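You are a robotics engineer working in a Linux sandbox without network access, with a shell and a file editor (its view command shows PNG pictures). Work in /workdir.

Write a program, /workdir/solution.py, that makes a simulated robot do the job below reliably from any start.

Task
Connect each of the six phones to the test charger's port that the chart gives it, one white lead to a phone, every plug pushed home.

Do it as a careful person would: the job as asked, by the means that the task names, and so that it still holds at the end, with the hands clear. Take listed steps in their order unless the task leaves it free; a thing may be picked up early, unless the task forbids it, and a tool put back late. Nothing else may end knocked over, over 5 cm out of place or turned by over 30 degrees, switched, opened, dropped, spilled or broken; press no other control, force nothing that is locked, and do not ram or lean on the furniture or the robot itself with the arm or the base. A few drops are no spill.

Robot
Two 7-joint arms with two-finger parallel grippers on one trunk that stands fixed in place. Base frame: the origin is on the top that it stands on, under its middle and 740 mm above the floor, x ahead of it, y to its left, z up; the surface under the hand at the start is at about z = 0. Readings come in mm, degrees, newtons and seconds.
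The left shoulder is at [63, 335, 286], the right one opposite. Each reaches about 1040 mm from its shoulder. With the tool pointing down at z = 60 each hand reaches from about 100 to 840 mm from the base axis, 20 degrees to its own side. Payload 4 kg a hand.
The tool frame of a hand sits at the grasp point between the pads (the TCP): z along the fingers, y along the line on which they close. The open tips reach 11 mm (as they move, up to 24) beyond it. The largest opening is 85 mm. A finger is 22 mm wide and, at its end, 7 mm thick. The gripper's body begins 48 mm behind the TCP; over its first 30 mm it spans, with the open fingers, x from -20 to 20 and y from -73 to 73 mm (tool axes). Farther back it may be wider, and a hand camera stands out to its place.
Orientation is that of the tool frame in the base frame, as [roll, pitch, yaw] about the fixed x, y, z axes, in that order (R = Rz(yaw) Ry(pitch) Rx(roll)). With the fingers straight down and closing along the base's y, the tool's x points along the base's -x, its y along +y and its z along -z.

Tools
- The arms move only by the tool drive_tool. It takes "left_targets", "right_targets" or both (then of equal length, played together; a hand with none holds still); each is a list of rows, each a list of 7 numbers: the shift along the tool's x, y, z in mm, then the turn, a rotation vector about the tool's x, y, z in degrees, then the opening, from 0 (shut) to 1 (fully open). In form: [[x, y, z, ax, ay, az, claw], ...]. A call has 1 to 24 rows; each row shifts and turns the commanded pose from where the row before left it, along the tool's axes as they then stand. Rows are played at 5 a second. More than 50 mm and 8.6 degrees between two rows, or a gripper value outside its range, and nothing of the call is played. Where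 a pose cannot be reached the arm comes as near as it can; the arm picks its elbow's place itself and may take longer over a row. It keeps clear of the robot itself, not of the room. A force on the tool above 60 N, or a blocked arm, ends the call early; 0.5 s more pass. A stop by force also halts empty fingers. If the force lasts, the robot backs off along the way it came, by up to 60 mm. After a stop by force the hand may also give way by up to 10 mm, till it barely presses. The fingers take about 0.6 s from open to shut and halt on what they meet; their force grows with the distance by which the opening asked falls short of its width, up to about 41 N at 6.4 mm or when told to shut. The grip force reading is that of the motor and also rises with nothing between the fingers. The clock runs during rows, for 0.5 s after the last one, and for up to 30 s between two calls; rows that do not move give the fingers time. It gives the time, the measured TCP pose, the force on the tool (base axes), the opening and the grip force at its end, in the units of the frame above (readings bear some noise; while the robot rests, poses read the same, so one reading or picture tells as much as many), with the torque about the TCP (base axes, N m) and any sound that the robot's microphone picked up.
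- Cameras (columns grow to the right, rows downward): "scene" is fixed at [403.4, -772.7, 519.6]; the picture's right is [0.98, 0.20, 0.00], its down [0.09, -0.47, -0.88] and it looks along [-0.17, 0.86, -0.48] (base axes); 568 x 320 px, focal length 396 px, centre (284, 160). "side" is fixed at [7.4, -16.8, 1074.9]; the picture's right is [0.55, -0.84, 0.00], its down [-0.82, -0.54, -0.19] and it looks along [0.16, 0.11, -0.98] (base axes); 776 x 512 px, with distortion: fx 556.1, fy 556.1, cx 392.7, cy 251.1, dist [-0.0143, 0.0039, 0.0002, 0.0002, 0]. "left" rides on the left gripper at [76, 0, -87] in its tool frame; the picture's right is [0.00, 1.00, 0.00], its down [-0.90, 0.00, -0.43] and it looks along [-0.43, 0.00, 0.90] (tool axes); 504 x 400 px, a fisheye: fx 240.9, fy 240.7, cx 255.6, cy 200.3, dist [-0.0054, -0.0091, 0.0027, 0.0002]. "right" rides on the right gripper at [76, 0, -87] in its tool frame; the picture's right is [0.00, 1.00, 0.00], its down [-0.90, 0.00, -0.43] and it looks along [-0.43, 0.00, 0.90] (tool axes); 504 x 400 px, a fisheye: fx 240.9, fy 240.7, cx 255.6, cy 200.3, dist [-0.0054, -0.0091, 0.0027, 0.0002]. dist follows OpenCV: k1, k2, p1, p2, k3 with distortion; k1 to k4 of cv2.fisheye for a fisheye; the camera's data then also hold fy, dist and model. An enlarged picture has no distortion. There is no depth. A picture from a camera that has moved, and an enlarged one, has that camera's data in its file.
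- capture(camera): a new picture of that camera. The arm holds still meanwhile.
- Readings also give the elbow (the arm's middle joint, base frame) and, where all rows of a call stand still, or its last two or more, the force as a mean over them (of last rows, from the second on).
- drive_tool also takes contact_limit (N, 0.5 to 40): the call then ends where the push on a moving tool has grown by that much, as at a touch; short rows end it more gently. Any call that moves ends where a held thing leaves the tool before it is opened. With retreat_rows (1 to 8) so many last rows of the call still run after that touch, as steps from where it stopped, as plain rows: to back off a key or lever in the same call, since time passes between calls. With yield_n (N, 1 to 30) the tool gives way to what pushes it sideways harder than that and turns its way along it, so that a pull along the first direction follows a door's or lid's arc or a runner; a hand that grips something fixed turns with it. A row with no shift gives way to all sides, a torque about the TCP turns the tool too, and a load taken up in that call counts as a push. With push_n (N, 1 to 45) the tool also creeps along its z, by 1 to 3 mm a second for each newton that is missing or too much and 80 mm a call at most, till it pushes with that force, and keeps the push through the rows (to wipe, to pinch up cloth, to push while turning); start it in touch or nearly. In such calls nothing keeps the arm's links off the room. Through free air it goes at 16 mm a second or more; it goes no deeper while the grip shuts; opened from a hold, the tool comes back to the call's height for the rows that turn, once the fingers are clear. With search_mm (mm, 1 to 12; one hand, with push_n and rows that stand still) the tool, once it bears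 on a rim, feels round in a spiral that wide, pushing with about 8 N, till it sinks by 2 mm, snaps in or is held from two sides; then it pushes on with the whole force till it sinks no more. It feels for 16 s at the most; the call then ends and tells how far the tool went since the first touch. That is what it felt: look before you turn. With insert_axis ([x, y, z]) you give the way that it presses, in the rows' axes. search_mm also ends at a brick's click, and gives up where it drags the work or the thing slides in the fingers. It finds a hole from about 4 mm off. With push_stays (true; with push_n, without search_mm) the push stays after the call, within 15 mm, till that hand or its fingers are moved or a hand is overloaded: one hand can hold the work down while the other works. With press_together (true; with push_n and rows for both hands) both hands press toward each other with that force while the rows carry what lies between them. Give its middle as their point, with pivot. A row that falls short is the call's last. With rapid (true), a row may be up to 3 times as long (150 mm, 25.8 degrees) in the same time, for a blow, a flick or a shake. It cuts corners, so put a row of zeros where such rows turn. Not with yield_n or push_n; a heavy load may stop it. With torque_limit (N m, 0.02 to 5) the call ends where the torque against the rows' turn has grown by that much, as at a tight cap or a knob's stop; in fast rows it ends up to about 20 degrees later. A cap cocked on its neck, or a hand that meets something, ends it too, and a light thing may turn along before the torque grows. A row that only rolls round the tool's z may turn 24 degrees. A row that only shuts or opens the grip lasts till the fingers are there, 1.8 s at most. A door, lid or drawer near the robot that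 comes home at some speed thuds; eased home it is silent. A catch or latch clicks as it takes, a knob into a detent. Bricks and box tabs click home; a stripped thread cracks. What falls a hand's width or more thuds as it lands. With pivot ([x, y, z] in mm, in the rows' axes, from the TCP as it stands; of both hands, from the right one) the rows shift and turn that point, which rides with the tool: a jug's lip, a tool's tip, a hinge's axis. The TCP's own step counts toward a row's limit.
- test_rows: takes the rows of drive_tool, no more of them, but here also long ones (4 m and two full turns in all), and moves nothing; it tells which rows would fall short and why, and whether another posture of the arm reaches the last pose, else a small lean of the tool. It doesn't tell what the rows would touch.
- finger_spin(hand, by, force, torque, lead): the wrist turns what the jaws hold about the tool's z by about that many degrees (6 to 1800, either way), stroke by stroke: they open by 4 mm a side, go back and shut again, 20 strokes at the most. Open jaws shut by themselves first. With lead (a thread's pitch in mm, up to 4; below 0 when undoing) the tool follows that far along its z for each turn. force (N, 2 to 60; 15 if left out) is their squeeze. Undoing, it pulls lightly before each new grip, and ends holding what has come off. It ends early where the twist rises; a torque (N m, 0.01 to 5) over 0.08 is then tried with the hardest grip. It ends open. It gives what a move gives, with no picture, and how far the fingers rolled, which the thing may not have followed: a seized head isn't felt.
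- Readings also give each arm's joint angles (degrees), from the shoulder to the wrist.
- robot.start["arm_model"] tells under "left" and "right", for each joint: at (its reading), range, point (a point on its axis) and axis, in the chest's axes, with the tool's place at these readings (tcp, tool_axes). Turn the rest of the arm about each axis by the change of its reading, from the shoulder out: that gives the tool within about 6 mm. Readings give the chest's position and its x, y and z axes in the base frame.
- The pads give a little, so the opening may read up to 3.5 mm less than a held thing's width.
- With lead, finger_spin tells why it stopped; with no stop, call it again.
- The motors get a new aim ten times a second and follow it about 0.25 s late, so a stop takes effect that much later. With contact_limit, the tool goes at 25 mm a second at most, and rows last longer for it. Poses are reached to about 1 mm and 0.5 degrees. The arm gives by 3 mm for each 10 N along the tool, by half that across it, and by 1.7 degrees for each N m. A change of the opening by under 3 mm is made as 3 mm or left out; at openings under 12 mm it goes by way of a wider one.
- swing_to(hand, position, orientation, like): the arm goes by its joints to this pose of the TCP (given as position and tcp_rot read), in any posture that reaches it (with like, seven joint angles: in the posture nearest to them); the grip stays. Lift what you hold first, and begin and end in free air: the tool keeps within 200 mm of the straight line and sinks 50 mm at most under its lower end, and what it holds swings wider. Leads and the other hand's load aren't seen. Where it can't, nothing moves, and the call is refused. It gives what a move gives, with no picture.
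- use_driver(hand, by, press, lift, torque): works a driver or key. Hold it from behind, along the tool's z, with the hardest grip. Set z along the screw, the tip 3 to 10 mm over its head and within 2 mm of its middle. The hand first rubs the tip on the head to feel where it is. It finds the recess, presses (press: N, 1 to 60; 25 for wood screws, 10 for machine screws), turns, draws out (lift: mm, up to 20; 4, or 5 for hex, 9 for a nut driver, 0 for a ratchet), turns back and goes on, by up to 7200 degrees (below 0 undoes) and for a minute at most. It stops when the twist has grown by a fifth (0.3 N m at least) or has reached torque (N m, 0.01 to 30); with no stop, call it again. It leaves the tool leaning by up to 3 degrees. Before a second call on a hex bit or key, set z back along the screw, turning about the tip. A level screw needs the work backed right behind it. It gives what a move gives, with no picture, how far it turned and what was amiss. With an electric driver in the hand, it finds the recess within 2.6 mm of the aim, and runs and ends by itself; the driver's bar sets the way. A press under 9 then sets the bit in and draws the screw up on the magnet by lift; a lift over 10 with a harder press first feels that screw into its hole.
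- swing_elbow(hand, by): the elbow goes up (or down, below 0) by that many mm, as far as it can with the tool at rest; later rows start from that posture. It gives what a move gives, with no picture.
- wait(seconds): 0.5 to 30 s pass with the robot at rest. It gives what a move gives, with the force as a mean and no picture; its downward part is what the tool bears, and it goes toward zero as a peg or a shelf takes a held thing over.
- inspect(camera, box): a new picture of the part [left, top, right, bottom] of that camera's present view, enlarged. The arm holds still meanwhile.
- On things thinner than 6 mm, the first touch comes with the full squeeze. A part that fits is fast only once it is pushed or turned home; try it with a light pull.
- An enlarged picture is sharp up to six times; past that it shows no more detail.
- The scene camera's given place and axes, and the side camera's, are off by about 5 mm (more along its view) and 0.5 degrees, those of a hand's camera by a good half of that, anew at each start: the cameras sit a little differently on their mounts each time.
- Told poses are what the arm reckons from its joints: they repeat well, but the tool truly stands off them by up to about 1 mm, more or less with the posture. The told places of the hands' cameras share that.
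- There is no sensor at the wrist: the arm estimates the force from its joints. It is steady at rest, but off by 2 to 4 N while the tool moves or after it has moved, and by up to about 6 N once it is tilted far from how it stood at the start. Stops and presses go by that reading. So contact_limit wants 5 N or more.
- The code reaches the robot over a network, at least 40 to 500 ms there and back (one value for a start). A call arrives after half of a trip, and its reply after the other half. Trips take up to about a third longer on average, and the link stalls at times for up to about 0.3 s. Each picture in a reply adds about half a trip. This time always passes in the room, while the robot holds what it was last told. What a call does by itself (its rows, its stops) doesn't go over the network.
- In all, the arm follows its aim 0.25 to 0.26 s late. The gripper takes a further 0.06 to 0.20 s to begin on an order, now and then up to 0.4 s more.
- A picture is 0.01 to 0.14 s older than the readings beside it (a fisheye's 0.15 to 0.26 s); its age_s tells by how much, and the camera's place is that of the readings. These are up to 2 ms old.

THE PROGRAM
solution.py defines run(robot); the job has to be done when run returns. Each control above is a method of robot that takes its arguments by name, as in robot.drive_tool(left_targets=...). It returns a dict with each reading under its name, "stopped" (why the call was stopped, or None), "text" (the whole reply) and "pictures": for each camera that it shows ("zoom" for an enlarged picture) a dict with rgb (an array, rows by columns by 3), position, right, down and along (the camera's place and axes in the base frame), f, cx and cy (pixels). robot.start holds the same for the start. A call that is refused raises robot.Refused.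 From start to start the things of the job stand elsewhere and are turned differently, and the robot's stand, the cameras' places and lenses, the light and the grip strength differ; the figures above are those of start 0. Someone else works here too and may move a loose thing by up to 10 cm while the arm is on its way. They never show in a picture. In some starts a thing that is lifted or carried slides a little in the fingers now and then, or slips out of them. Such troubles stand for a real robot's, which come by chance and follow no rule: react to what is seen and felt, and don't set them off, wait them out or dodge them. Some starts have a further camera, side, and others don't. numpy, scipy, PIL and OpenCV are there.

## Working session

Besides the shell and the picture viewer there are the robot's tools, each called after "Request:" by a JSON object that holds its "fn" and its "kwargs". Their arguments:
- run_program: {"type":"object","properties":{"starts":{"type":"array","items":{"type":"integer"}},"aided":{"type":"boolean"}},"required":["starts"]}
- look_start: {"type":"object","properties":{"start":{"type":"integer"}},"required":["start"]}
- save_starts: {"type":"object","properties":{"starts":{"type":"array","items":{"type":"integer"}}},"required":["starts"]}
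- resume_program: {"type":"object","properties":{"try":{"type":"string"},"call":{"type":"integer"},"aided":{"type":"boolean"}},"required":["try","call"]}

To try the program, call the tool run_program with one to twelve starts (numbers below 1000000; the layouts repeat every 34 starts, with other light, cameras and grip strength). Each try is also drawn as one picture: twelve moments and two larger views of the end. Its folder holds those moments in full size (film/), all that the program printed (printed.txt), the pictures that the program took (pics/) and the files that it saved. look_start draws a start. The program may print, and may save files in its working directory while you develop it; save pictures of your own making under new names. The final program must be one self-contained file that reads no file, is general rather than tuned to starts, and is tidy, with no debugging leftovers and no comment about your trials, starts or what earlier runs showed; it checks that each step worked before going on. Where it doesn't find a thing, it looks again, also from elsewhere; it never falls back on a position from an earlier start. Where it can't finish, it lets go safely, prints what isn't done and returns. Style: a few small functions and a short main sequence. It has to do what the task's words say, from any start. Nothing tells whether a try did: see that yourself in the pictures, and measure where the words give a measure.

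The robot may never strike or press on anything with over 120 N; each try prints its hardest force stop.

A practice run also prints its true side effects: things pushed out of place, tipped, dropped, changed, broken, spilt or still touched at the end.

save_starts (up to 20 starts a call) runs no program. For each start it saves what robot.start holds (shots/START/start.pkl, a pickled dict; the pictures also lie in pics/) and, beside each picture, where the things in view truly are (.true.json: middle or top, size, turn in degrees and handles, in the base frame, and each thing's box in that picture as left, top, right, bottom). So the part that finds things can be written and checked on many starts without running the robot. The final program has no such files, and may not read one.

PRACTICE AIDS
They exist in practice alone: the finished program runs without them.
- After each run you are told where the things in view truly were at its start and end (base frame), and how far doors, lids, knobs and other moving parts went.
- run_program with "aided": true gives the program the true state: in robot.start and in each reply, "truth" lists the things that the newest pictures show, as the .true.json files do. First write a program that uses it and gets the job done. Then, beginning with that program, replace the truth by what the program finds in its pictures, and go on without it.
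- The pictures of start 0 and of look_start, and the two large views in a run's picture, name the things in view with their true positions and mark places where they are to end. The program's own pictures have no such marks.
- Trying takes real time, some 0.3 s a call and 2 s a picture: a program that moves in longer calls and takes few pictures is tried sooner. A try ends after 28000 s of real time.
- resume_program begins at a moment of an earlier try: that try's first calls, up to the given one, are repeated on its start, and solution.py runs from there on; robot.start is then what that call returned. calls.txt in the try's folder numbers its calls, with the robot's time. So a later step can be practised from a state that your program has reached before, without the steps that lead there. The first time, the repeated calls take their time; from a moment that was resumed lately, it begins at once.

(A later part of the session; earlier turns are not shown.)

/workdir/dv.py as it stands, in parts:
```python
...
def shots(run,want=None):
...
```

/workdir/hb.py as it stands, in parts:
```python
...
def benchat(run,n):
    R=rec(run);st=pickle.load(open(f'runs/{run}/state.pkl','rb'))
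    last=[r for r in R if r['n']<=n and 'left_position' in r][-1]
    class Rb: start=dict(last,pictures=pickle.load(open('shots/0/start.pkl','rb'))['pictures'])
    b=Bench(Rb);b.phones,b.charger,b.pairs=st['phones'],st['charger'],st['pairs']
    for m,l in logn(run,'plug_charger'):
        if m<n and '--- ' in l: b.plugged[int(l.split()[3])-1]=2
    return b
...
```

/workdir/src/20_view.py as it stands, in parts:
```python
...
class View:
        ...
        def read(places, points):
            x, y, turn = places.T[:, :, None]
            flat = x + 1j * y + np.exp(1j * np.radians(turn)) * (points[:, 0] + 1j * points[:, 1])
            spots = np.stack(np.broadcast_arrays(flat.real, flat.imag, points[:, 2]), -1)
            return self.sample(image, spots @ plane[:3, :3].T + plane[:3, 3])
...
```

Request:
{"fn": "run_program", "kwargs": {"starts": [0,1,2,3,5,10,11,13,17,22], "aided": true}}

```text
start 0: the program ran to its end; ended at 323 s after 133 calls; force stops 0; side effects: none; picture: runs/051_start0/film.png
truly, at the start (base frame, mm): white charging lead middle [184.0, 283.0, 2.0]; charging lead plug middle [154.0, 182.0, 4.0], turned -16.0 degrees; charging lead plug middle [194.0, 170.0, 4.0], turned -16.0 degrees; white charging lead middle [239.0, 362.0, 2.0]; charging lead plug middle [210.0, 256.0, 4.0], turned -4.0 degrees; charging lead plug middle [252.0, 252.0, 4.0], turned -4.0 degrees; white charging lead middle [379.0, 320.0, 2.0]; charging lead plug middle [306.0, 240.0, 4.0], turned -34.0 degrees; charging lead plug middle [341.0, 216.0, 4.0], turned -34.0 degrees; white charging lead middle [82.0, -174.0, 2.0]; charging lead plug middle [97.0, -65.0, 4.0], turned -19.0 degrees; charging lead plug middle [136.0,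 -79.0, 4.0], turned -19.0 degrees; white charging lead middle [217.0, -187.0, 2.0]; charging lead plug middle [185.0, -81.0, 4.0], turned 6.0 degrees; charging lead plug middle [227.0, -77.0, 4.0], turned 6.0 degrees; white charging lead middle [315.0, -290.0, 2.0]
truly, at the end (base frame, mm): white charging lead middle [184.0, 283.0, 2.0]; charging lead plug middle [154.0, 182.0, 4.0], turned -16.0 degrees; charging lead plug middle [194.0, 170.0, 4.0], turned -16.0 degrees; white charging lead middle [239.0, 362.0, 2.0]; charging lead plug middle [210.0, 256.0, 4.0], turned -4.0 degrees; charging lead plug middle [252.0, 252.0, 4.0], turned -4.0 degrees; white charging lead middle [361.0, 191.0, 106.0]; charging lead plug middle [325.0, 94.0, 48.0], turned -62.0 degrees; charging lead plug middle [417.0, 165.0, 159.0], turned 89.0 degrees; white charging lead middle [82.0, -174.0, 2.0]; charging lead plug middle [97.0, -65.0, 4.0], turned -19.0 degrees; charging lead plug middle [136.0, -79.0, 4.0], turned -19.0 degrees; white charging lead middle [217.0, -187.0, 2.0]; charging lead plug middle [185.0, -81.0, 4.0], turned 6.0 degrees; charging lead plug middle [227.0, -77.0, 4.0], turned 6.0 degrees; white charging lead middle [315.0, -290.0, 2.0]

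start 1: the program ran to its end; ended at 376 s after 151 calls; force stops 0; side effects: cr lead2 b is still touched; picture: runs/051_start1/film.png
truly, at the start (base frame, mm): white charging lead middle [167.0, 331.0, 2.0]; charging lead plug middle [169.0, 221.0, 4.0], turned 12.0 degrees; charging lead plug middle [210.0, 229.0, 4.0], turned 12.0 degrees; white charging lead middle [255.0, 413.0, 2.0]; charging lead plug middle [278.0, 306.0, 4.0], turned 23.0 degrees; charging lead plug middle [317.0, 322.0, 4.0], turned 23.0 degrees; white charging lead middle [420.0, 435.0, 2.0]; charging lead plug middle [384.0, 332.0, 4.0], turned -8.0 degrees; charging lead plug middle [426.0, 326.0, 4.0], turned -8.0 degrees; white charging lead middle [193.0, -71.0, 4.0]; charging lead plug middle [155.0, 35.0, 4.0], turned 1.0 degrees; charging lead plug middle [197.0, 36.0, 4.0], turned 1.0 degrees; white charging lead middle [223.0, -151.0, 2.0]; charging lead plug middle [157.0, -62.0, 4.0], turned 26.0 degrees; charging lead plug middle [195.0, -44.0, 4.0], turned 26.0 degrees; white charging lead middle [385.0, -246.0, 2.0]
truly, at the end (base frame, mm): white charging lead middle [167.0, 331.0, 2.0]; charging lead plug middle [169.0, 221.0, 4.0], turned 12.0 degrees; charging lead plug middle [210.0, 229.0, 4.0], turned 12.0 degrees; white charging lead middle [255.0, 413.0, 2.0]; charging lead plug middle [278.0, 306.0, 4.0], turned 23.0 degrees; charging lead plug middle [310.0, 320.0, 4.0], turned 19.0 degrees; white charging lead middle [474.0, 389.0, 422.0]; charging lead plug middle [465.0, 386.0, 226.0], turned 86.0 degrees; charging lead plug middle [486.0, 370.0, 581.0], turned 52.0 degrees; white charging lead middle [193.0, -71.0, 4.0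]; charging lead plug middle [155.0, 35.0, 4.0], turned 1.0 degrees; charging lead plug middle [197.0, 36.0, 4.0], turned 1.0 degrees; white charging lead middle [223.0, -151.0, 2.0]; charging lead plug middle [157.0, -62.0, 4.0], turned 26.0 degrees; charging lead plug middle [195.0, -44.0, 4.0], turned 26.0 degrees; white charging lead middle [385.0, -246.0, 2.0]

start 2: the program ran to its end; ended at 360 s after 144 calls; force stops 0; side effects: none; picture: runs/051_start2/film.png
truly, at the start (base frame, mm): white charging lead middle [63.0, 153.0, 2.0]; charging lead plug middle [89.0, 46.0, 4.0], turned 25.0 degrees; charging lead plug middle [127.0, 64.0, 4.0], turned 25.0 degrees; white charging lead middle [266.0, 251.0, 2.0]; charging lead plug middle [223.0, 147.0, 4.0], turned -12.0 degrees; charging lead plug middle [264.0, 143.0, 4.0], turned -9.0 degrees; white charging lead middle [331.0, 276.0, 2.0]; charging lead plug middle [309.0, 171.0, 4.0], turned 1.0 degrees; charging lead plug middle [350.0, 167.0, 4.0], turned 5.0 degrees; white charging lead middle [167.0, -179.0, 3.0]; charging lead plug middle [92.0, -98.0, 4.0], turned 32.0 degrees; charging lead plug middle [128.0, -75.0, 4.0], turned 31.0 degrees; white charging lead middle [213.0, -222.0, 3.0]; charging lead plug middle [188.0, -115.0, 4.0], turned 3.0 degrees; charging lead plug middle [230.0, -113.0, 4.0], turned 3.0 degrees; white charging lead middle [418.0, -300.0, 2.0]
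truly, at the end (base frame, mm): white charging lead middle [63.0, 153.0, 2.0]; charging lead plug middle [89.0, 46.0, 4.0], turned 25.0 degrees; charging lead plug middle [127.0, 64.0, 4.0], turned 25.0 degrees; white charging lead middle [266.0, 251.0, 2.0]; charging lead plug middle [223.0, 147.0, 4.0], turned -12.0 degrees; charging lead plug middle [264.0, 143.0, 4.0], turned -9.0 degrees; white charging lead middle [362.0, 131.0, 137.0]; charging lead plug middle [355.0, 81.0, 51.0], turned 90.0 degrees; charging lead plug middle [467.0, 115.0, 159.0], turned 90.0 degrees; white charging lead middle [167.0, -179.0, 3.0]; charging lead plug middle [92.0, -98.0, 4.0], turned 32.0 degrees; charging lead plug middle [128.0, -75.0, 4.0], turned 31.0 degrees; white charging lead middle [213.0, -222.0, 3.0]; charging lead plug middle [188.0, -115.0, 4.0], turned 3.0 degrees; charging lead plug middle [230.0, -113.0, 4.0], turned 3.0 degrees; white charging lead middle [418.0, -300.0, 2.0]

start 3: the program ran to its end; ended at 528 s after 218 calls; force stops 0; side effects: none; picture: runs/051_start3/film.png
truly, at the start (base frame, mm): white charging lead middle [101.0, 597.0, 2.0]; charging lead plug middle [131.0, 491.0, 4.0], turned 27.0 degrees; charging lead plug middle [169.0, 510.0, 4.0], turned 27.0 degrees; white charging lead middle [246.0, 672.0, 2.0]; charging lead plug middle [189.0, 578.0, 4.0], turned -21.0 degrees; charging lead plug middle [228.0, 563.0, 4.0], turned -21.0 degrees; white charging lead middle [344.0, 715.0, 2.0]; charging lead plug middle [386.0, 613.0, 4.0], turned 33.0 degrees; charging lead plug middle [421.0, 636.0, 4.0], turned 33.0 degrees; white charging lead middle [76.0, 140.0, 2.0]; charging lead plug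 middle [126.0, 239.0, 4.0], turned -38.0 degrees; charging lead plug middle [159.0, 213.0, 4.0], turned -38.0 degrees; white charging lead middle [251.0, 88.0, 2.0]; charging lead plug middle [268.0, 197.0, 4.0], turned -20.0 degrees; charging lead plug middle [307.0, 183.0, 4.0], turned -20.0 degrees; white charging lead middle [393.0, 84.0, 2.0]
truly, at the end (base frame, mm): white charging lead middle [101.0, 597.0, 2.0]; charging lead plug middle [131.0, 491.0, 4.0], turned 27.0 degrees; charging lead plug middle [169.0, 510.0, 4.0], turned 27.0 degrees; white charging lead middle [246.0, 672.0, 2.0]; charging lead plug middle [189.0, 578.0, 4.0], turned -21.0 degrees; charging lead plug middle [228.0, 563.0, 4.0], turned -21.0 degrees; white charging lead middle [405.0, 546.0, 88.0]; charging lead plug middle [286.0, 485.0, 14.0], turned -140.0 degrees; charging lead plug middle [467.0, 515.0, 159.0], turned 90.0 degrees; white charging lead middle [76.0, 140.0, 2.0]; charging lead plug middle [126.0, 239.0, 4.0], turned -38.0 degrees; charging lead plug middle [159.0, 213.0, 4.0], turned -38.0 degrees; white charging lead middle [251.0, 88.0, 2.0]; charging lead plug middle [268.0, 197.0, 4.0], turned -20.0 degrees; charging lead plug middle [307.0, 183.0, 4.0], turned -20.0 degrees; white charging lead middle [281.0, 369.0, 3.0]

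start 5: the program ran to its end; ended at 367 s after 146 calls; force stops 0; side effects: none; picture: runs/051_start5/film.png
truly, at the start (base frame, mm): white charging lead middle [226.0, 240.0, 3.0]; charging lead plug middle [210.0, 144.0, 4.0], turned -19.0 degrees; charging lead plug middle [250.0, 130.0, 4.0], turned -19.0 degrees; white charging lead middle [172.0, 313.0, 2.0]; charging lead plug middle [168.0, 203.0, 4.0], turned 9.0 degrees; charging lead plug middle [210.0, 210.0, 4.0], turned 9.0 degrees; white charging lead middle [275.0, 326.0, 2.0]; charging lead plug middle [287.0, 216.0, 4.0], turned 18.0 degrees; charging lead plug middle [327.0, 229.0, 4.0], turned 18.0 degrees; white charging lead middle [44.0, -187.0, 2.0]; charging lead plug middle [83.0, -84.0, 4.0], turned -31.0 degrees; charging lead plug middle [119.0, -106.0, 4.0], turned -31.0 degrees; white charging lead middle [224.0, -204.0, 2.0]; charging lead plug middle [198.0, -97.0, 4.0], turned 3.0 degrees; charging lead plug middle [240.0, -95.0, 4.0], turned 3.0 degrees; white charging lead middle [394.0, -271.0, 2.0]
truly, at the end (base frame, mm): white charging lead middle [220.0, 236.0, 2.0]; charging lead plug middle [192.0, 141.0, 4.0], turned -26.0 degrees; charging lead plug middle [252.0, 123.0, 4.0], turned -10.0 degrees; white charging lead middle [315.0, 141.0, 165.0]; charging lead plug middle [344.0, 144.0, 51.0], turned 84.0 degrees; charging lead plug middle [414.0, 164.0, 159.0], turned 91.0 degrees; white charging lead middle [275.0, 326.0, 2.0]; charging lead plug middle [287.0, 216.0, 4.0], turned 18.0 degrees; charging lead plug middle [327.0, 229.0, 4.0], turned 18.0 degrees; white charging lead middle [44.0, -187.0, 2.0]; charging lead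 plug middle [83.0, -84.0, 4.0], turned -31.0 degrees; charging lead plug middle [119.0, -106.0, 4.0], turned -31.0 degrees; white charging lead middle [224.0, -204.0, 2.0]; charging lead plug middle [198.0, -97.0, 4.0], turned 3.0 degrees; charging lead plug middle [240.0, -95.0, 4.0], turned 3.0 degrees; white charging lead middle [394.0, -271.0, 2.0]

start 10: the program ran to its end; ended at 364 s after 124 calls; force stops 0; side effects: none; picture: runs/051_start10/film.png
truly, at the start (base frame, mm): white charging lead middle [204.0, 332.0, 2.0]; charging lead plug middle [185.0, 224.0, 4.0], turned 1.0 degrees; charging lead plug middle [227.0, 224.0, 4.0], turned 1.0 degrees; white charging lead middle [322.0, 395.0, 2.0]; charging lead plug middle [272.0, 296.0, 4.0], turned -15.0 degrees; charging lead plug middle [313.0, 285.0, 4.0], turned -15.0 degrees; white charging lead middle [408.0, 401.0, 2.0]; charging lead plug middle [376.0, 296.0, 4.0], turned -6.0 degrees; charging lead plug middle [418.0, 292.0, 4.0], turned -6.0 degrees; white charging lead middle [95.0, -113.0, 2.0]; charging lead plug middle [92.0, -2.0, 4.0], turned -9.0 degrees; charging lead plug middle [133.0, -9.0, 4.0], turned -9.0 degrees; white charging lead middle [282.0, -85.0, 2.0]; charging lead plug middle [219.0, 3.0, 4.0], turned 29.0 degrees; charging lead plug middle [256.0, 24.0, 4.0], turned 29.0 degrees; white charging lead middle [354.0, -246.0, 3.0]
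truly, at the end (base frame, mm): white charging lead middle [204.0, 332.0, 2.0]; charging lead plug middle [185.0, 224.0, 4.0], turned 1.0 degrees; charging lead plug middle [227.0, 224.0, 4.0], turned 1.0 degrees; white charging lead middle [321.0, 395.0, 2.0]; charging lead plug middle [272.0, 296.0, 4.0], turned -15.0 degrees; charging lead plug middle [304.0, 288.0, 4.0], turned -23.0 degrees; white charging lead middle [398.0, 188.0, 83.0]; charging lead plug middle [467.0, 215.0, 159.0], turned 91.0 degrees; charging lead plug middle [330.0, 74.0, 6.0], turned 158.0 degrees; white charging lead middle [95.0, -113.0, 2.0]; charging lead plug middle [92.0, -2.0, 4.0], turned -9.0 degrees; charging lead plug middle [133.0, -9.0, 4.0], turned -9.0 degrees; white charging lead middle [282.0, -85.0, 2.0]; charging lead plug middle [219.0, 3.0, 4.0], turned 29.0 degrees; charging lead plug middle [256.0, 24.0, 4.0], turned 29.0 degrees; white charging lead middle [354.0, -246.0, 3.0]

start 11: the program ran to its end; ended at 511 s after 181 calls; force stops 0; side effects: none; picture: runs/051_start11/film.png
truly, at the start (base frame, mm): white charging lead middle [123.0, 542.0, 2.0]; charging lead plug middle [118.0, 432.0, 4.0], turned 8.0 degrees; charging lead plug middle [159.0, 439.0, 4.0], turned 8.0 degrees; white charging lead middle [221.0, 515.0, 2.0]; charging lead plug middle [201.0, 407.0, 4.0], turned 0.0 degrees; charging lead plug middle [243.0, 407.0, 4.0], turned 0.0 degrees; white charging lead middle [427.0, 613.0, 2.0]; charging lead plug middle [372.0, 518.0, 4.0], turned -19.0 degrees; charging lead plug middle [411.0, 504.0, 4.0], turned -19.0 degrees; white charging lead middle [284.0, -54.0, 3.0]; charging lead plug middle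 [261.0, 47.0, 4.0], turned 0.0 degrees; charging lead plug middle [303.0, 46.0, 4.0], turned 0.0 degrees; white charging lead middle [222.0, 29.0, 2.0]; charging lead plug middle [190.0, 135.0, 4.0], turned 6.0 degrees; charging lead plug middle [232.0, 139.0, 4.0], turned 6.0 degrees; white charging lead middle [389.0, -44.0, 2.0]
truly, at the end (base frame, mm): white charging lead middle [123.0, 542.0, 2.0]; charging lead plug middle [118.0, 432.0, 4.0], turned 8.0 degrees; charging lead plug middle [159.0, 439.0, 4.0], turned 8.0 degrees; white charging lead middle [221.0, 515.0, 2.0]; charging lead plug middle [201.0, 407.0, 4.0], turned 0.0 degrees; charging lead plug middle [243.0, 407.0, 4.0], turned 0.0 degrees; white charging lead middle [393.0, 317.0, 100.0]; charging lead plug middle [466.0, 414.0, 159.0], turned 90.0 degrees; charging lead plug middle [265.0, 221.0, 9.0], turned -51.0 degrees; white charging lead middle [284.0, -54.0, 3.0]; charging lead plug middle [261.0, 47.0, 4.0], turned 0.0 degrees; charging lead plug middle [303.0, 46.0, 4.0], turned 0.0 degrees; white charging lead middle [222.0, 29.0, 2.0]; charging lead plug middle [190.0, 135.0, 4.0], turned 6.0 degrees; charging lead plug middle [232.0, 139.0, 4.0], turned 6.0 degrees; white charging lead middle [389.0, -44.0, 2.0]

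start 13: the program ran to its end; ended at 376 s after 155 calls; force stops 0; side effects: none; picture: runs/051_start13/film.png
truly, at the start (base frame, mm): white charging lead middle [222.0, 432.0, 2.0]; charging lead plug middle [187.0, 327.0, 4.0], turned -7.0 degrees; charging lead plug middle [229.0, 322.0, 4.0], turned -7.0 degrees; white charging lead middle [360.0, 512.0, 3.0]; charging lead plug middle [287.0, 429.0, 4.0], turned -30.0 degrees; charging lead plug middle [323.0, 409.0, 4.0], turned -29.0 degrees; white charging lead middle [419.0, 540.0, 3.0]; charging lead plug middle [381.0, 438.0, 4.0], turned -11.0 degrees; charging lead plug middle [414.0, 430.0, 4.0], turned -12.0 degrees; white charging lead middle [140.0, -121.0, 2.0]; charging lead plug middle [188.0, -22.0, 4.0], turned -37.0 degrees; charging lead plug middle [222.0, -47.0, 4.0], turned -37.0 degrees; white charging lead middle [265.0, -7.0, 3.0]; charging lead plug middle [201.0, 84.0, 4.0], turned 24.0 degrees; charging lead plug middle [240.0, 100.0, 4.0], turned 24.0 degrees; white charging lead middle [308.0, -107.0, 2.0]
truly, at the end (base frame, mm): white charging lead middle [219.0, 432.0, 2.0]; charging lead plug middle [187.0, 327.0, 4.0], turned -7.0 degrees; charging lead plug middle [229.0, 322.0, 4.0], turned -5.0 degrees; white charging lead middle [374.0, 499.0, 2.0]; charging lead plug middle [286.0, 428.0, 4.0], turned -38.0 degrees; charging lead plug middle [327.0, 401.0, 4.0], turned -42.0 degrees; white charging lead middle [387.0, 333.0, 100.0]; charging lead plug middle [467.0, 315.0, 159.0], turned 92.0 degrees; charging lead plug middle [386.0, 304.0, 45.0], turned 148.0 degrees; white charging lead middle [140.0, -121.0, 2.0]; charging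 lead plug middle [188.0, -22.0, 4.0], turned -37.0 degrees; charging lead plug middle [222.0, -47.0, 4.0], turned -37.0 degrees; white charging lead middle [265.0, -7.0, 3.0]; charging lead plug middle [201.0, 84.0, 4.0], turned 24.0 degrees; charging lead plug middle [240.0, 100.0, 4.0], turned 24.0 degrees; white charging lead middle [308.0, -107.0, 2.0]

start 17: the program ran to its end; ended at 319 s after 133 calls; force stops 0; side effects: none; picture: runs/051_start17/film.png
truly, at the start (base frame, mm): white charging lead middle [214.0, 265.0, 2.0]; charging lead plug middle [196.0, 159.0, 4.0], turned 4.0 degrees; charging lead plug middle [237.0, 156.0, 4.0], turned 0.0 degrees; white charging lead middle [206.0, 370.0, 3.0]; charging lead plug middle [224.0, 261.0, 4.0], turned 22.0 degrees; charging lead plug middle [265.0, 276.0, 4.0], turned 21.0 degrees; white charging lead middle [354.0, 312.0, 2.0]; charging lead plug middle [296.0, 219.0, 4.0], turned -21.0 degrees; charging lead plug middle [335.0, 204.0, 4.0], turned -21.0 degrees; white charging lead middle [96.0, -193.0, 3.0]; charging lead plug middle [139.0, -88.0, 4.0], turned -34.0 degrees; charging lead plug middle [175.0, -118.0, 4.0], turned -30.0 degrees; white charging lead middle [173.0, -113.0, 2.0]; charging lead plug middle [197.0, -8.0, 4.0], turned -26.0 degrees; charging lead plug middle [237.0, -21.0, 4.0], turned -23.0 degrees; white charging lead middle [353.0, -278.0, 2.0]
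truly, at the end (base frame, mm): white charging lead middle [214.0, 265.0, 2.0]; charging lead plug middle [196.0, 159.0, 4.0], turned 4.0 degrees; charging lead plug middle [237.0, 156.0, 4.0], turned 0.0 degrees; white charging lead middle [206.0, 370.0, 3.0]; charging lead plug middle [224.0, 261.0, 4.0], turned 22.0 degrees; charging lead plug middle [265.0, 276.0, 4.0], turned 21.0 degrees; white charging lead middle [365.0, 186.0, 92.0]; charging lead plug middle [291.0, 101.0, 44.0], turned -157.0 degrees; charging lead plug middle [417.0, 165.0, 159.0], turned 90.0 degrees; white charging lead middle [96.0, -193.0, 3.0]; charging lead plug middle [139.0, -88.0, 4.0], turned -34.0 degrees; charging lead plug middle [175.0, -118.0, 4.0], turned -30.0 degrees; white charging lead middle [173.0, -113.0, 2.0]; charging lead plug middle [197.0, -8.0, 4.0], turned -26.0 degrees; charging lead plug middle [237.0, -21.0, 4.0], turned -23.0 degrees; white charging lead middle [353.0, -278.0, 2.0]

start 22: the program ran to its end; ended at 423 s after 162 calls; force stops 0; side effects: none; picture: runs/051_start22/film.png
truly, at the start (base frame, mm): white charging lead middle [122.0, 441.0, 2.0]; charging lead plug middle [147.0, 333.0, 4.0], turned 24.0 degrees; charging lead plug middle [185.0, 350.0, 4.0], turned 24.0 degrees; white charging lead middle [199.0, 422.0, 2.0]; charging lead plug middle [237.0, 319.0, 4.0], turned 32.0 degrees; charging lead plug middle [273.0, 341.0, 4.0], turned 32.0 degrees; white charging lead middle [357.0, 488.0, 2.0]; charging lead plug middle [369.0, 378.0, 4.0], turned 18.0 degrees; charging lead plug middle [409.0, 391.0, 4.0], turned 18.0 degrees; white charging lead middle [231.0, -91.0, 2.0]; charging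 lead plug middle [196.0, 13.0, 4.0], turned 8.0 degrees; charging lead plug middle [238.0, 19.0, 4.0], turned 8.0 degrees; white charging lead middle [263.0, -4.0, 2.0]; charging lead plug middle [211.0, 94.0, 4.0], turned -19.0 degrees; charging lead plug middle [250.0, 80.0, 4.0], turned -19.0 degrees; white charging lead middle [356.0, -112.0, 2.0]
truly, at the end (base frame, mm): white charging lead middle [122.0, 441.0, 2.0]; charging lead plug middle [147.0, 333.0, 4.0], turned 24.0 degrees; charging lead plug middle [185.0, 350.0, 4.0], turned 24.0 degrees; white charging lead middle [197.0, 420.0, 2.0]; charging lead plug middle [237.0, 319.0, 4.0], turned 32.0 degrees; charging lead plug middle [271.0, 340.0, 4.0], turned 39.0 degrees; white charging lead middle [359.0, 280.0, 99.0]; charging lead plug middle [467.0, 315.0, 159.0], turned 91.0 degrees; charging lead plug middle [271.0, 154.0, 5.0], turned 149.0 degrees; white charging lead middle [231.0, -91.0, 2.0]; charging lead plug middle [196.0, 13.0, 4.0], turned 8.0 degrees; charging lead plug middle [238.0, 19.0, 4.0], turned 8.0 degrees; white charging lead middle [263.0, -4.0, 2.0]; charging lead plug middle [211.0, 94.0, 4.0], turned -19.0 degrees; charging lead plug middle [250.0, 80.0, 4.0], turned -19.0 degrees; white charging lead middle [356.0, -112.0, 2.0]
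```

```bash
cd /workdir && for s in 0 1 2 3 5 10 11 13 17 22; do echo "== $s"; sed -n '/DROP/,$p' runs/051_start$s/log.txt | grep -v -E "lump|held|pushed|touch|socket|close " | cut -c1-170; done
```

```text
== 0
 75   186 DROP 3
 77   188 --- 1 regain_second_plug
101   216 standing [301.0 153.5 40.0] [4.0 6.2 7.8 73.0 7.5 -4.4] [0.13 0.95 -0.29 305.0 147.3 32.2] 0.42
101   216 standing [331.0 240.5 61.0] [7.8 -5.5 -14.8 -23.0 -21.4 19.8] [-0.37 -0.36 -0.86 338.8 246.0 75.8] 0.40
101   216 standing [349.0 168.5 46.0] [7.6 14.3 1.8 5.0 16.7 -34.2] [0.29 0.08 -0.95 356.6 154.2 44.2] 0.44
101   216 standing [329.2 127.5 50.5] [-9.2 5.9 10.1 24.3 -92.6 -90.0] [-1.00 -0.02 0.04 320.1 121.6 40.4] 0.35
101   216 TROUBLE 1 regain_second_plug the second plug was not seen
103   250 --- 1 regain_second_plug
106   255 regain ([435.5 90.1 90.0] [435.7 76.8 -90.0])
106   255 TROUBLE 1 regain_second_plug the second plug was not found within reach
108   272 --- 1 regain_second_plug
130   286 standing [301.0 150.5 31.0] [4.3 2.8 0.49 87.3 7.2 -3.7] [0.13 0.99 -0.05 305.3 147.7 30.5] 0.40
130   286 standing [346.0 174.5 52.0] [0.85 -3.6 12.0 18.3 0.26 -39.0] [0.00 0.31 -0.95 346.8 178.1 40.0] 0.41
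130   286 standing [301.0 108.5 37.0] [1.19 8.4 12.5 54.5 0.32 6.4] [0.01 0.81 -0.58 302.2 100.1 24.5] 0.42
130   286 standing [329.2 127.5 50.5] [-9.4 5.5 9.8 15.4 -92.6 -89.6] [-1.00 -0.01 0.04 319.9 122.0 40.7] 0.35
130   286 TROUBLE 1 regain_second_plug the second plug was not seen
132   320 GIVING UP too many
133   323 FINISHED (1 0 0 0 0 0) 0
133   323 END real 1131.54
== 1
 93   238 DROP 3
 95   241 --- 1 regain_second_plug
115   275   ! drive_tool None heard: pop
119   275 standing [328.0 385.2 67.0] [0.75 13.5 13.0 58.0 -31.3 -23.0] [-0.52 0.72 -0.45 328.8 371.7 54.0] 0.30
119   275 standing [361.0 349.2 67.0] [-3.1 14.6 -8.4 48.3 -28.3 -43.2] [-0.47 0.66 -0.59 357.9 334.6 75.4] 0.35
119   275 standing [346.0 370.2 55.0] [-5.5 15.0 -9.3 41.1 -27.3 -54.4] [-0.46 0.58 -0.67 340.5 355.2 64.3] 0.34
119   275 standing [385.9 212.2 50.5] [-14.9 -9.3 12.9 -83.0 -100.0 -81.5] [-0.98 0.17 0.02 371.1 221.6 37.6] 0.30
119   275 TROUBLE 1 regain_second_plug the second plug was not seen
121   309 --- 1 regain_second_plug
124   314 regain ()
124   314 TROUBLE 1 regain_second_plug the second plug was not found within reach
126   323 --- 1 regain_second_plug
148   340 standing [322.0 -7.8 46.0] [2.4 0.24 11.8 -72.1 -0.97 16.3] [-0.02 -0.95 -0.31 324.4 -8.0 34.2] 0.38
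148   340 standing [301.0 343.2 16.0] [6.5 15.0 15.0 10.6 1.6 88.5] [0.03 0.18 -0.98 307.5 328.2 1.00] 0.51
148   340 standing [247.0 376.2 4.0] [-5.6 -14.9 10.0 32.5 -13.1 -30.6] [-0.23 0.52 -0.82 241.4 391.1 -6.0] 0.42
148   340 standing [385.9 212.2 50.5] [-15.0 -8.5 11.4 83.3 -80.9 27.1] [-0.99 0.16 -0.02 370.9 220.7 39.1] 0.32
148   340 TROUBLE 1 regain_second_plug the second plug was not seen
150   373 GIVING UP too many
151   376 FINISHED (1 0 0 0 0 0) 1
151   376 END real 1403.17
== 2
 68   179 DROP 0
 69   181   ! drive_tool None heard: thud
 70   182 --- 1 regain_second_plug
 94   207 standing [268.0 29.8 16.0] [1.19 -2.5 4.5 -52.0 -24.3 33.7] [-0.41 -0.72 -0.56 269.2 32.3 11.5] 0.87
 94   207 standing [322.0 101.8 34.0] [11.1 0.14 -4.2 -11.5 -81.6 54.5] [-0.99 -0.03 -0.14 333.1 101.6 38.2] 0.50
 94   207 standing [277.0 41.8 37.0] [-3.8 2.5 15.0 -18.4 -4.3 33.6] [-0.07 -0.31 -0.95 273.2 39.3 22.0] 0.53
 94   207 standing [351.2 78.8 50.5] [-11.2 -5.5 11.0 22.1 92.0 43.2] [1.00 -0.01 0.03 340.0 84.3 39.5] 0.38
 94   207 take standing 42 -111.53 [0.41 0.72 0.56 0.51 0.33 -0.80 265.1 34.5 31.2]
 98   260 closed left [7.6]
 99   262 --- 1 pass_back
106   278 closed right [13.1]
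110   284 --- 1 pass_second_plug
116   296 closed left [13.1]
118   299 --- 1 plug_charger
120   302 charger [353.3 -25.5 1.45] 5.19
133   318   ! drive_tool  heard: snap
141   343 GIVING UP enough
144   360 FINISHED (2 0 0 0 0 0) 0
144   360 END real 828.50
== 3
 96   270 DROP 3
 98   273 --- 1 regain_second_plug
122   313 standing [313.0 522.1 37.0] [5.3 7.9 3.2 77.1 -5.1 -10.4] [-0.09 0.97 -0.22 318.3 514.2 33.8] 0.44
122   313 standing [361.0 279.1 43.0] [4.1 4.1 8.5 -61.9 14.3 -3.3] [0.25 -0.86 -0.46 365.1 275.0 34.5] 0.44
122   313 standing [421.0 279.1 40.0] [-9.1 1.12 4.2 88.8 76.2 -47.8] [0.97 0.24 -0.01 411.9 278.0 35.8] 0.38
122   313 standing [348.7 499.1 50.5] [-15.0 14.0 3.8 -68.1 -6.1 16.0] [-0.11 -0.92 -0.37 333.7 485.1 46.7] 0.44
122   313 TROUBLE 1 regain_second_plug the second plug was not seen
124   349 --- 1 regain_second_plug
127   354 regain ([371.8 197.5 -93.6])
131   368 pick [371.8 197.5 -93.6] ([373.5 192.4 -92.2]) 0.83 (0 left -12 180 0 0) [-0.00 -0.00 -0.00]
134   373 closed left [13.2] [-0.50 -1.40 0.00]
135   375 --- 1 pass_back
143   397 closed right [7.7]
147   405 --- 1 pass_second_plug
153   422 closed left [12.8]
155   426 --- 1 plug_charger
157   428 charger [369.4 399.1 11.9] 5.35
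176   456 TROUBLE 1 plug_charger the plug did not go home
177   458 --- 1 plug_charger
179   460 charger [371.0 399.1 11.6] 5.14
182   464 TROUBLE 1 plug_charger the plug sits askew in the fingers
183   466 --- 1 pass_back
190   476 closed right [5.9]
192   478 TROUBLE 1 pass_back the right hand did not get the plug
193   480 --- 1 pass_back
200   489 closed right [5.9]
202   492 TROUBLE 1 pass_back the right hand did not get the plug
203   494 --- 1 pass_back
210   502 closed right [5.9]
212   505 TROUBLE 1 pass_back the right hand did not get the plug
213   507 GIVING UP too many
216   518   ! drive_tool None heard: thud
218   528 FINISHED (1 0 0 0 0 0) 0
218   528 END real 1374.80
== 5
 65   171 DROP 0
 66   173   ! drive_tool None heard: thud
 67   174 --- 1 regain_second_plug
 91   200 standing [187.0 131.5 7.0] [3.7 -10.1 4.7 -88.4 -26.6 -89.0] [-0.45 -0.89 -0.03 190.7 141.6 2.3] 0.74
 91   200 standing [250.0 95.5 19.0] [-2.0 -0.06 4.1 -53.8 -8.1 48.5] [-0.14 -0.80 -0.59 248.0 95.6 14.9] 0.84
 91   200 standing [292.0 -78.5 46.0] [0.96 -0.63 9.5 -69.3 0.29 8.7] [0.00 -0.94 -0.35 293.0 -77.9 36.5] 0.43
 91   200 standing [341.8 141.5 50.5] [-11.5 -3.4 13.1 43.6 96.6 37.5] [0.99 -0.08 0.08 330.2 144.9 37.4] 0.38
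 91   200 take standing 51 -25.94 [0.14 0.80 0.59 0.31 0.52 -0.79 244.3 95.4 34.8]
 95   252 closed left [7.8]
 96   254 --- 1 pass_back
103   269 closed right [13.7]
107   276 --- 1 pass_second_plug
113   285 closed left [12.9]
115   288 --- 1 plug_charger
117   291 charger [331.8 38.4 -5.0] 5.27
130   307   ! drive_tool  heard: snap
137   325 caught [345.6 144.8 204.1] [-0.50 0.60 -3.5]
143   349 GIVING UP enough
146   367 FINISHED (2 0 0 0 0 0) 0
146   367 END real 932.80
== 10
 66   199 DROP 0
 68   202 --- 1 regain_second_plug
 69   208   ! swing_to None heard: thud
 92   239 standing [328.0 67.8 4.0] [2.1 -6.2 -0.99 -87.6 -21.9 -69.5] [-0.37 -0.93 -0.04 330.1 74.0 5.0] 0.89
 92   239 standing [328.0 79.8 28.0] [0.51 5.4 15.0 -86.5 -21.7 -20.3] [-0.37 -0.93 -0.06 328.5 74.4 13.0] 0.68
 92   239 standing [343.0 -43.2 43.0] [5.4 2.2 7.7 -60.8 6.9 12.0] [0.12 -0.87 -0.48 348.4 -45.4 35.3] 0.42
 92   239 standing [384.7 176.8 50.5] [-10.6 -13.1 14.6 44.0 88.9 -83.3] [1.00 0.01 -0.01 374.1 189.9 35.9] 0.33
 92   239 TROUBLE 1 regain_second_plug the second plug is out of reach
 94   276 --- 1 regain_second_plug
 97   282 regain ([330.4 75.6 247.8])
 97   282 TROUBLE 1 regain_second_plug the second plug was not found within reach
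 99   297 --- 1 regain_second_plug
121   324 standing [331.0 70.8 4.0] [-0.62 -4.4 -5.0 -88.1 -21.9 -70.8] [-0.37 -0.93 -0.03 330.4 75.2 9.0] 0.85
121   324 standing [331.0 85.8 28.0] [-1.5 9.5 15.0 -95.4 -24.3 -30.3] [-0.41 -0.91 0.09 329.5 76.2 13.0] 0.79
121   324 standing [346.0 -43.2 40.0] [2.4 -1.28 0.37 -66.1 6.4 13.8] [0.11 -0.91 -0.40 348.4 -41.9 39.6] 0.43
121   324 standing [384.7 176.8 50.5] [-9.9 -12.5 13.1 -15.2 79.6 -27.2] [0.98 -0.05 -0.17 374.7 189.3 37.4] 0.35
121   324 TROUBLE 1 regain_second_plug the second plug is out of reach
123   360 GIVING UP too many
124   364 FINISHED (1 0 0 0 0 0) 0
124   364 END real 1145.34
== 11
 96   270 DROP 0
 99   275 --- 1 regain_second_plug
101   282   ! swing_to None heard: thud
124   310 standing [241.0 263.9 13.0] [-1.11 0.99 5.8 -35.2 -55.5 -41.2] [-0.82 -0.33 -0.46 239.9 262.9 7.2] 0.88
124   310 standing [253.0 272.9 34.0] [-13.1 6.8 15.0 -78.7 -74.4 8.6] [-0.96 -0.26 -0.05 239.9 266.1 19.0] 0.43
124   310 standing [325.0 437.9 34.0] [4.7 6.3 -0.17 77.6 7.9 -6.9] [0.14 0.97 -0.21 329.7 431.6 34.2] 0.45
124   310 standing [352.0 408.9 50.5] [-15.0 3.1 13.2 -6.5 87.2 -19.3] [1.00 -0.01 -0.05 337.0 405.7 37.3] 0.35
124   310 take standing 28 -22.47 [-0.91 -0.37 0.21 -0.20 -0.07 -0.98 252.4 267.7 28.9]
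128   362 closed left [12.8]
129   364 --- 1 pass_back
129   364 TROUBLE 1 pass_back the left arm has no way to [230. 369. 124.]
130   366 --- 1 pass_back
130   366 TROUBLE 1 pass_back the left arm has no way to [230. 369. 124.]
131   367 --- 1 pass_back
131   367 TROUBLE 1 pass_back the left arm has no way to [230. 369. 124.]
132   369 --- 1 put_down
135   374 --- 1 regain_second_plug
138   384 regain ([248.2 233.7 205.6])
142   405 pick [248.2 233.7 205.6] ([245.8 234.0 211.2]) 0.93 (900.00 right 0 180.00 0.00 0.00) [-0.00 -0.00 0.00]
145   410 closed right [12.8] [0.70 -0.70 0.90]
145   410 drag None 8
147   414 --- 1 regain_second_plug
169   441 standing [247.0 233.9 13.0] [-1.02 0.57 5.7 -45.0 -49.2 -53.3] [-0.76 -0.46 -0.46 246.0 233.3 7.3] 0.76
169   441 standing [322.0 188.9 43.0] [3.5 1.35 7.8 -68.5 5.7 8.1] [0.10 -0.93 -0.36 325.5 187.5 35.2] 0.38
169   441 standing [256.0 248.9 31.0] [-8.0 12.0 15.0 -44.0 -48.5 -55.4] [-0.75 -0.46 -0.48 248.0 236.9 16.0] 0.53
169   441 standing [352.0 408.9 50.5] [-15.0 3.4 10.9 -13.1 -93.1 -21.3] [-1.00 0.01 0.05 337.0 405.4 39.6] 0.31
169   441 take standing 28 -20.86 [-0.83 -0.51 0.22 -0.19 -0.11 -0.98 257.5 240.2 29.0]
173   491 closed left [12.8]
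174   493 --- 1 pass_back
174   493 TROUBLE 1 pass_back the left arm has no way to [229. 368. 124.]
175   495 --- 1 pass_back
175   495 TROUBLE 1 pass_back the left arm has no way to [229. 368. 124.]
176   497 --- 1 pass_back
176   497 TROUBLE 1 pass_back the left arm has no way to [229. 368. 124.]
177   499 GIVING UP too many
181   511 FINISHED (1 0 0 0 0 0) 0
181   511 END real 1309.89
== 13
 96   239 DROP 3
 98   243 --- 1 regain_second_plug
123   275 standing [340.0 304.9 40.0] [5.1 4.7 8.5 91.9 1.07 -18.6] [0.02 1.00 0.03 345.1 300.3 31.5] 0.46
123   275 standing [400.0 334.9 49.0] [-1.6 4.4 9.0 0.03 -4.8 28.0] [-0.08 0.00 -1.00 398.4 330.5 40.0] 0.54
123   275 standing [367.0 61.9 52.0] [3.5 5.1 14.8 -59.1 11.6 2.3] [0.20 -0.84 -0.50 370.5 56.8 37.2] 0.45
123   275 standing [370.5 281.9 50.5] [9.2 -15.0 -2.2 -17.3 8.3 56.8] [0.15 -0.29 -0.94 379.7 296.9 52.7] 0.44
123   275 TROUBLE 1 regain_second_plug the second plug was not seen
125   309 --- 1 regain_second_plug
128   314 regain ()
128   314 TROUBLE 1 regain_second_plug the second plug was not found within reach
130   324 --- 1 regain_second_plug
152   338 standing [394.0 325.9 67.0] [2.8 -3.4 12.5 17.5 14.3 11.1] [0.25 0.29 -0.92 396.8 329.3 54.5] 0.47
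152   338 standing [340.0 304.9 37.0] [4.5 6.5 -2.7 99.4 -0.85 -3.8] [-0.01 0.99 0.16 344.5 298.4 39.7] 0.43
152   338 standing [367.0 61.9 46.0] [4.5 6.8 13.4 -65.1 14.3 1.6] [0.25 -0.88 -0.41 371.5 55.1 32.6] 0.42
152   338 standing [370.5 281.9 50.5] [14.7 -14.1 13.4 -16.5 12.6 -56.1] [0.22 -0.28 -0.94 385.1 296.1 37.1] 0.32
152   338 TROUBLE 1 regain_second_plug the second plug was not seen
154   372 GIVING UP too many
155   376 FINISHED (1 0 0 0 0 0) 0
155   376 END real 1205.22
== 17
 75   184 DROP 3
 77   187 --- 1 regain_second_plug
101   213 standing [196.0 327.5 4.0] [-7.1 6.8 8.0 95.7 15.8 22.8] [0.27 0.96 0.10 188.9 320.7 -4.0] 0.50
101   213 standing [280.0 -89.5 49.0] [1.6 4.7 14.8 -70.4 4.0 -8.0] [0.07 -0.94 -0.33 281.6 -94.2 34.2] 0.42
101   213 standing [280.0 156.5 37.0] [2.1 7.4 -1.04 66.2 7.3 12.1] [0.13 0.91 -0.40 282.1 149.1 38.0] 0.43
101   213 standing [311.1 130.5 50.5] [-12.0 5.1 10.6 49.6 83.5 66.9] [0.99 0.09 -0.07 299.0 125.4 39.9] 0.35
101   213 TROUBLE 1 regain_second_plug the second plug was not seen
103   247 --- 1 regain_second_plug
106   252 regain ([434.1 79.4 -89.6] [434.1 91.9 89.6])
106   252 TROUBLE 1 regain_second_plug the second plug was not found within reach
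108   268 --- 1 regain_second_plug
130   283 standing [196.0 327.5 4.0] [-5.3 -11.0 11.4 31.4 -18.9 11.5] [-0.32 0.49 -0.81 190.7 338.5 -7.4] 0.52
130   283 standing [280.0 156.5 34.0] [2.1 6.4 -2.9 62.5 9.9 8.6] [0.17 0.87 -0.46 282.1 150.1 36.9] 0.44
130   283 standing [280.0 -89.5 46.0] [1.38 3.1 10.7 -70.3 3.1 0.78] [0.05 -0.94 -0.34 281.4 -92.6 35.3] 0.44
130   283 standing [311.1 130.5 50.5] [-12.2 4.4 9.7 22.3 83.2 83.6] [0.99 0.05 -0.11 298.8 126.1 40.8] 0.37
130   283 TROUBLE 1 regain_second_plug the second plug was not seen
132   316 GIVING UP too many
133   319 FINISHED (1 0 0 0 0 0) 0
133   319 END real 1114.68
== 22
 87   229 DROP 0
 88   230   ! drive_tool None heard: thud
 89   232 --- 1 regain_second_plug
113   261 standing [277.0 264.1 10.0] [-3.3 2.7 7.7 -88.8 -39.3 -85.8] [-0.63 -0.77 -0.02 273.7 261.3 2.3] 0.89
113   261 standing [277.0 261.1 37.0] [-0.20 -5.6 15.0 4.7 8.3 -55.0] [0.14 0.08 -0.99 276.8 266.7 22.0] 0.43
113   261 standing [442.0 432.1 10.0] [8.4 -2.4 3.0 -8.6 -75.6 73.9] [-0.97 -0.04 -0.25 450.4 434.5 7.0] 0.40
113   261 standing [344.1 283.1 50.5] [-15.0 14.4 11.8 -94.0 100.0 -66.9] [0.98 0.17 -0.01 329.1 268.7 38.7] 0.26
113   261 TROUBLE 1 regain_second_plug the second plug is out of reach
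115   295 --- 1 regain_second_plug
118   300 regain ([274.7 262.5 230.9])
122   325 pick [274.7 262.5 230.9] ([272.1 261.4 231.0]) 0.94 (900.00 right 0 180.00 0.00 0.00) [-0.00 -0.00 0.00]
125   329 closed right [13.2] [-1.6 -0.40 4.0]
125   329 drag ([272.1 161.4 231.0] (0 left -12 180 0 0)) 8
128   338 --- 1 regain_second_plug
150   362 standing [274.0 165.1 13.0] [-0.79 3.5 9.4 -77.1 -31.2 -82.7] [-0.52 -0.83 -0.19 273.2 161.5 3.6] 0.85
150   362 standing [280.0 177.1 37.0] [-4.3 4.9 15.0 -25.3 4.4 -63.2] [0.08 -0.43 -0.90 275.7 172.1 22.0] 0.44
150   362 standing [310.0 300.1 34.0] [8.8 8.0 -3.5 81.0 -8.6 82.5] [-0.15 0.98 -0.15 318.8 292.1 37.5] 0.52
150   362 standing [344.1 283.1 50.5] [-4.0 3.3 7.0 2.2 3.2 -38.3] [0.06 0.04 -1.00 340.1 279.8 43.5] 0.38
150   362 take standing 4 13.05 [-0.52 -0.83 -0.19 0.11 0.16 -0.98 277.1 168.0 26.3]
154   408 closed left [12.7]
155   409 --- 1 pass_back
155   409 TROUBLE 1 pass_back the left arm has no way to [239. 245. 132.]
156   411 --- 1 pass_back
156   411 TROUBLE 1 pass_back the left arm has no way to [239. 245. 132.]
157   413 --- 1 pass_back
157   413 TROUBLE 1 pass_back the left arm has no way to [239. 245. 132.]
158   414 --- 1 put_down
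161   419 GIVING UP too many
162   423 FINISHED (1 0 0 0 0 0) 0
162   423 END real 1218.75
```

```bash
cd /workdir && cat > q9.py <<'EOF'
exec(open('hb.py').read())
import time
rows=[]
for s,n,t in((0,101,(325,94,48)),(13,123,(386,304,45)),(17,101,(291,101,44)),(3,122,None)):
    run=f'051_start{s}';R=rec(run);b=benchat(run,n)
    ns=[r['n'] for r in R if r['name']=='inspect' and r['n']<=n][-12:][3::4]
    V=shots(run,ns)
    V=[v if isinstance(v,View) else v['view'] if isinstance(v,dict) else v[0] for v in V]
    rows.append(np.hstack([cv2.resize((v.grey*255/v.grey.max()).astype(np.uint8),(330,330)) for v in V]))
    pickle.dump((V and 0),open('/tmp/x','wb'))
cv2.imwrite('v/m.png',np.vstack(rows))
EOF
timeout 60 python3 q9.py; sed -n 1,60p src/20_view.py; sed -n 325,350p src/50_job.py
```

```text
# ---------------------------------------------------------------- pictures

class View:
    """A hand camera's picture, sampled at points of the base frame."""

    def __init__(self, picture, camera):
        self.picture, self.position, self.axes = picture, camera[:3, 3], camera[:3, :3]
        self.colour = np.log(picture["rgb"].astype(np.float32) + 8)
        self.soft, self.grey = cv2.GaussianBlur(self.colour, (0, 0), 1), self.colour.mean(2)
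        self.white = self.colour[..., 0] - self.colour[..., 2] + 0.3 * self.grey  # as against the blue table

    def pixel(self, points):
        picture = self.picture
        x, y, z = np.moveaxis((points - self.position) @ self.axes, -1, 0)
        if picture.get("model") == "fisheye":
            radius = np.hypot(x, y) + 1e-9
            angle = np.arctan2(radius, z)
            scale = angle * np.polyval([*picture["dist"][::-1], 1], angle ** 2) / radius
        else:
            scale = 1 / np.maximum(z, 1e-3)
        return np.stack([picture["cx"] + picture["f"] * x * scale,
                         picture["cy"] + picture.get("fy", picture["f"]) * y * scale], -1)

    def around(self, point):
        """A box round a point, of the size that can be enlarged most."""
        middle = np.clip(self.pixel(point), 42, np.array(self.grey.shape[::-1]) - 42).astype(int)
        return [*(middle - 42).tolist(), *(middle + 42).tolist()]

    def sample(self, image, points):
        """The image's values at a two-dimensional array of points."""
        return cv2.remap(image, self.pixel(points).astype(np.float32), None, cv2.INTER_LINEAR,
                         borderMode=cv2.BORDER_REPLICATE)

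    def reader(self, image, plane=np.eye(4)):
        """A function that reads the image at a thing's points, for many places (x, y, turn) of it on a plane."""
        def read(places, points):
            x, y, turn = places.T[:, :, None]
            flat = x + 1j * y + np.exp(1j * np.radians(turn)) * (points[:, 0] + 1j * points[:, 1])
            spots = np.stack(np.broadcast_arrays(flat.real, flat.imag, points[:, 2]), -1)
            return self.sample(image, spots @ plane[:3, :3].T + plane[:3, 3])
        return read


def in_parts(score, guesses):
    return np.concatenate([score(part) for part in np.array_split(guesses, len(guesses) // 4000 + 1)])


def best_fit(score, guess, spans, counts):
    """The parameters near a guess that score highest, by ever finer grids, and their score."""
    guess, spans, counts = (np.array(value, float) for value in (guess, spans, counts))
    for _ in range(4):
        guesses = guess + grid(*(np.linspace(-span, span, 2 * int(count) + 1) for span, count in zip(spans, counts)))
        scores = in_parts(score, guesses)
        guess, spans, counts = guesses[scores.argmax()], spans / np.maximum(counts, 1), np.minimum(counts, 3)
    return guess, scores.max()


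def contrast(first, second, enough=0.5):

# ---------------------------------------------------------------- from hand to hand

ACROSS = shift(14, 0, 17) @ turn("YZ", -90, 180)  # a plug in the right hand, which holds it across its front
BEHIND = 23  # how far behind a plug's middle the left hand takes it
SEATED = 12  # how high a plug's middle stands over its socket when it is home
FINGERS = [196, 160, 316, 280]  # the part of a hand camera's picture that shows what lies between the fingers
GIVING = pose(LANE, 160, 455, 90, 60) @ shift(-14, 0, -20)  # where the right hand offers a lead's first plug
FIRST_SIDE, SECOND_SIDE = (1, -1, 0), (-1, 1, 0)  # where the left hand best has its camera as it takes each plug


def seated(socket, yaw):
    """The pose in which the left hand has a plug home in a socket."""
    return socket @ pose(0, 0, SEATED + BEHIND, yaw)


def catch_spot(bench, port):
    """Where a lead's second plug hangs to be caught, and waits while the first is plugged in."""
    return shift(LANE, min(bench.phone(port)[1, 3], bench.port(port)[1, 3]) - 40, 125) @ pose(0, 0, 0, 0)


def catching(plug):
    """The right hand's pose on a hanging plug; it comes from the right."""
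    return plug @ turn("Z", 90) @ np.linalg.inv(ACROSS)
```

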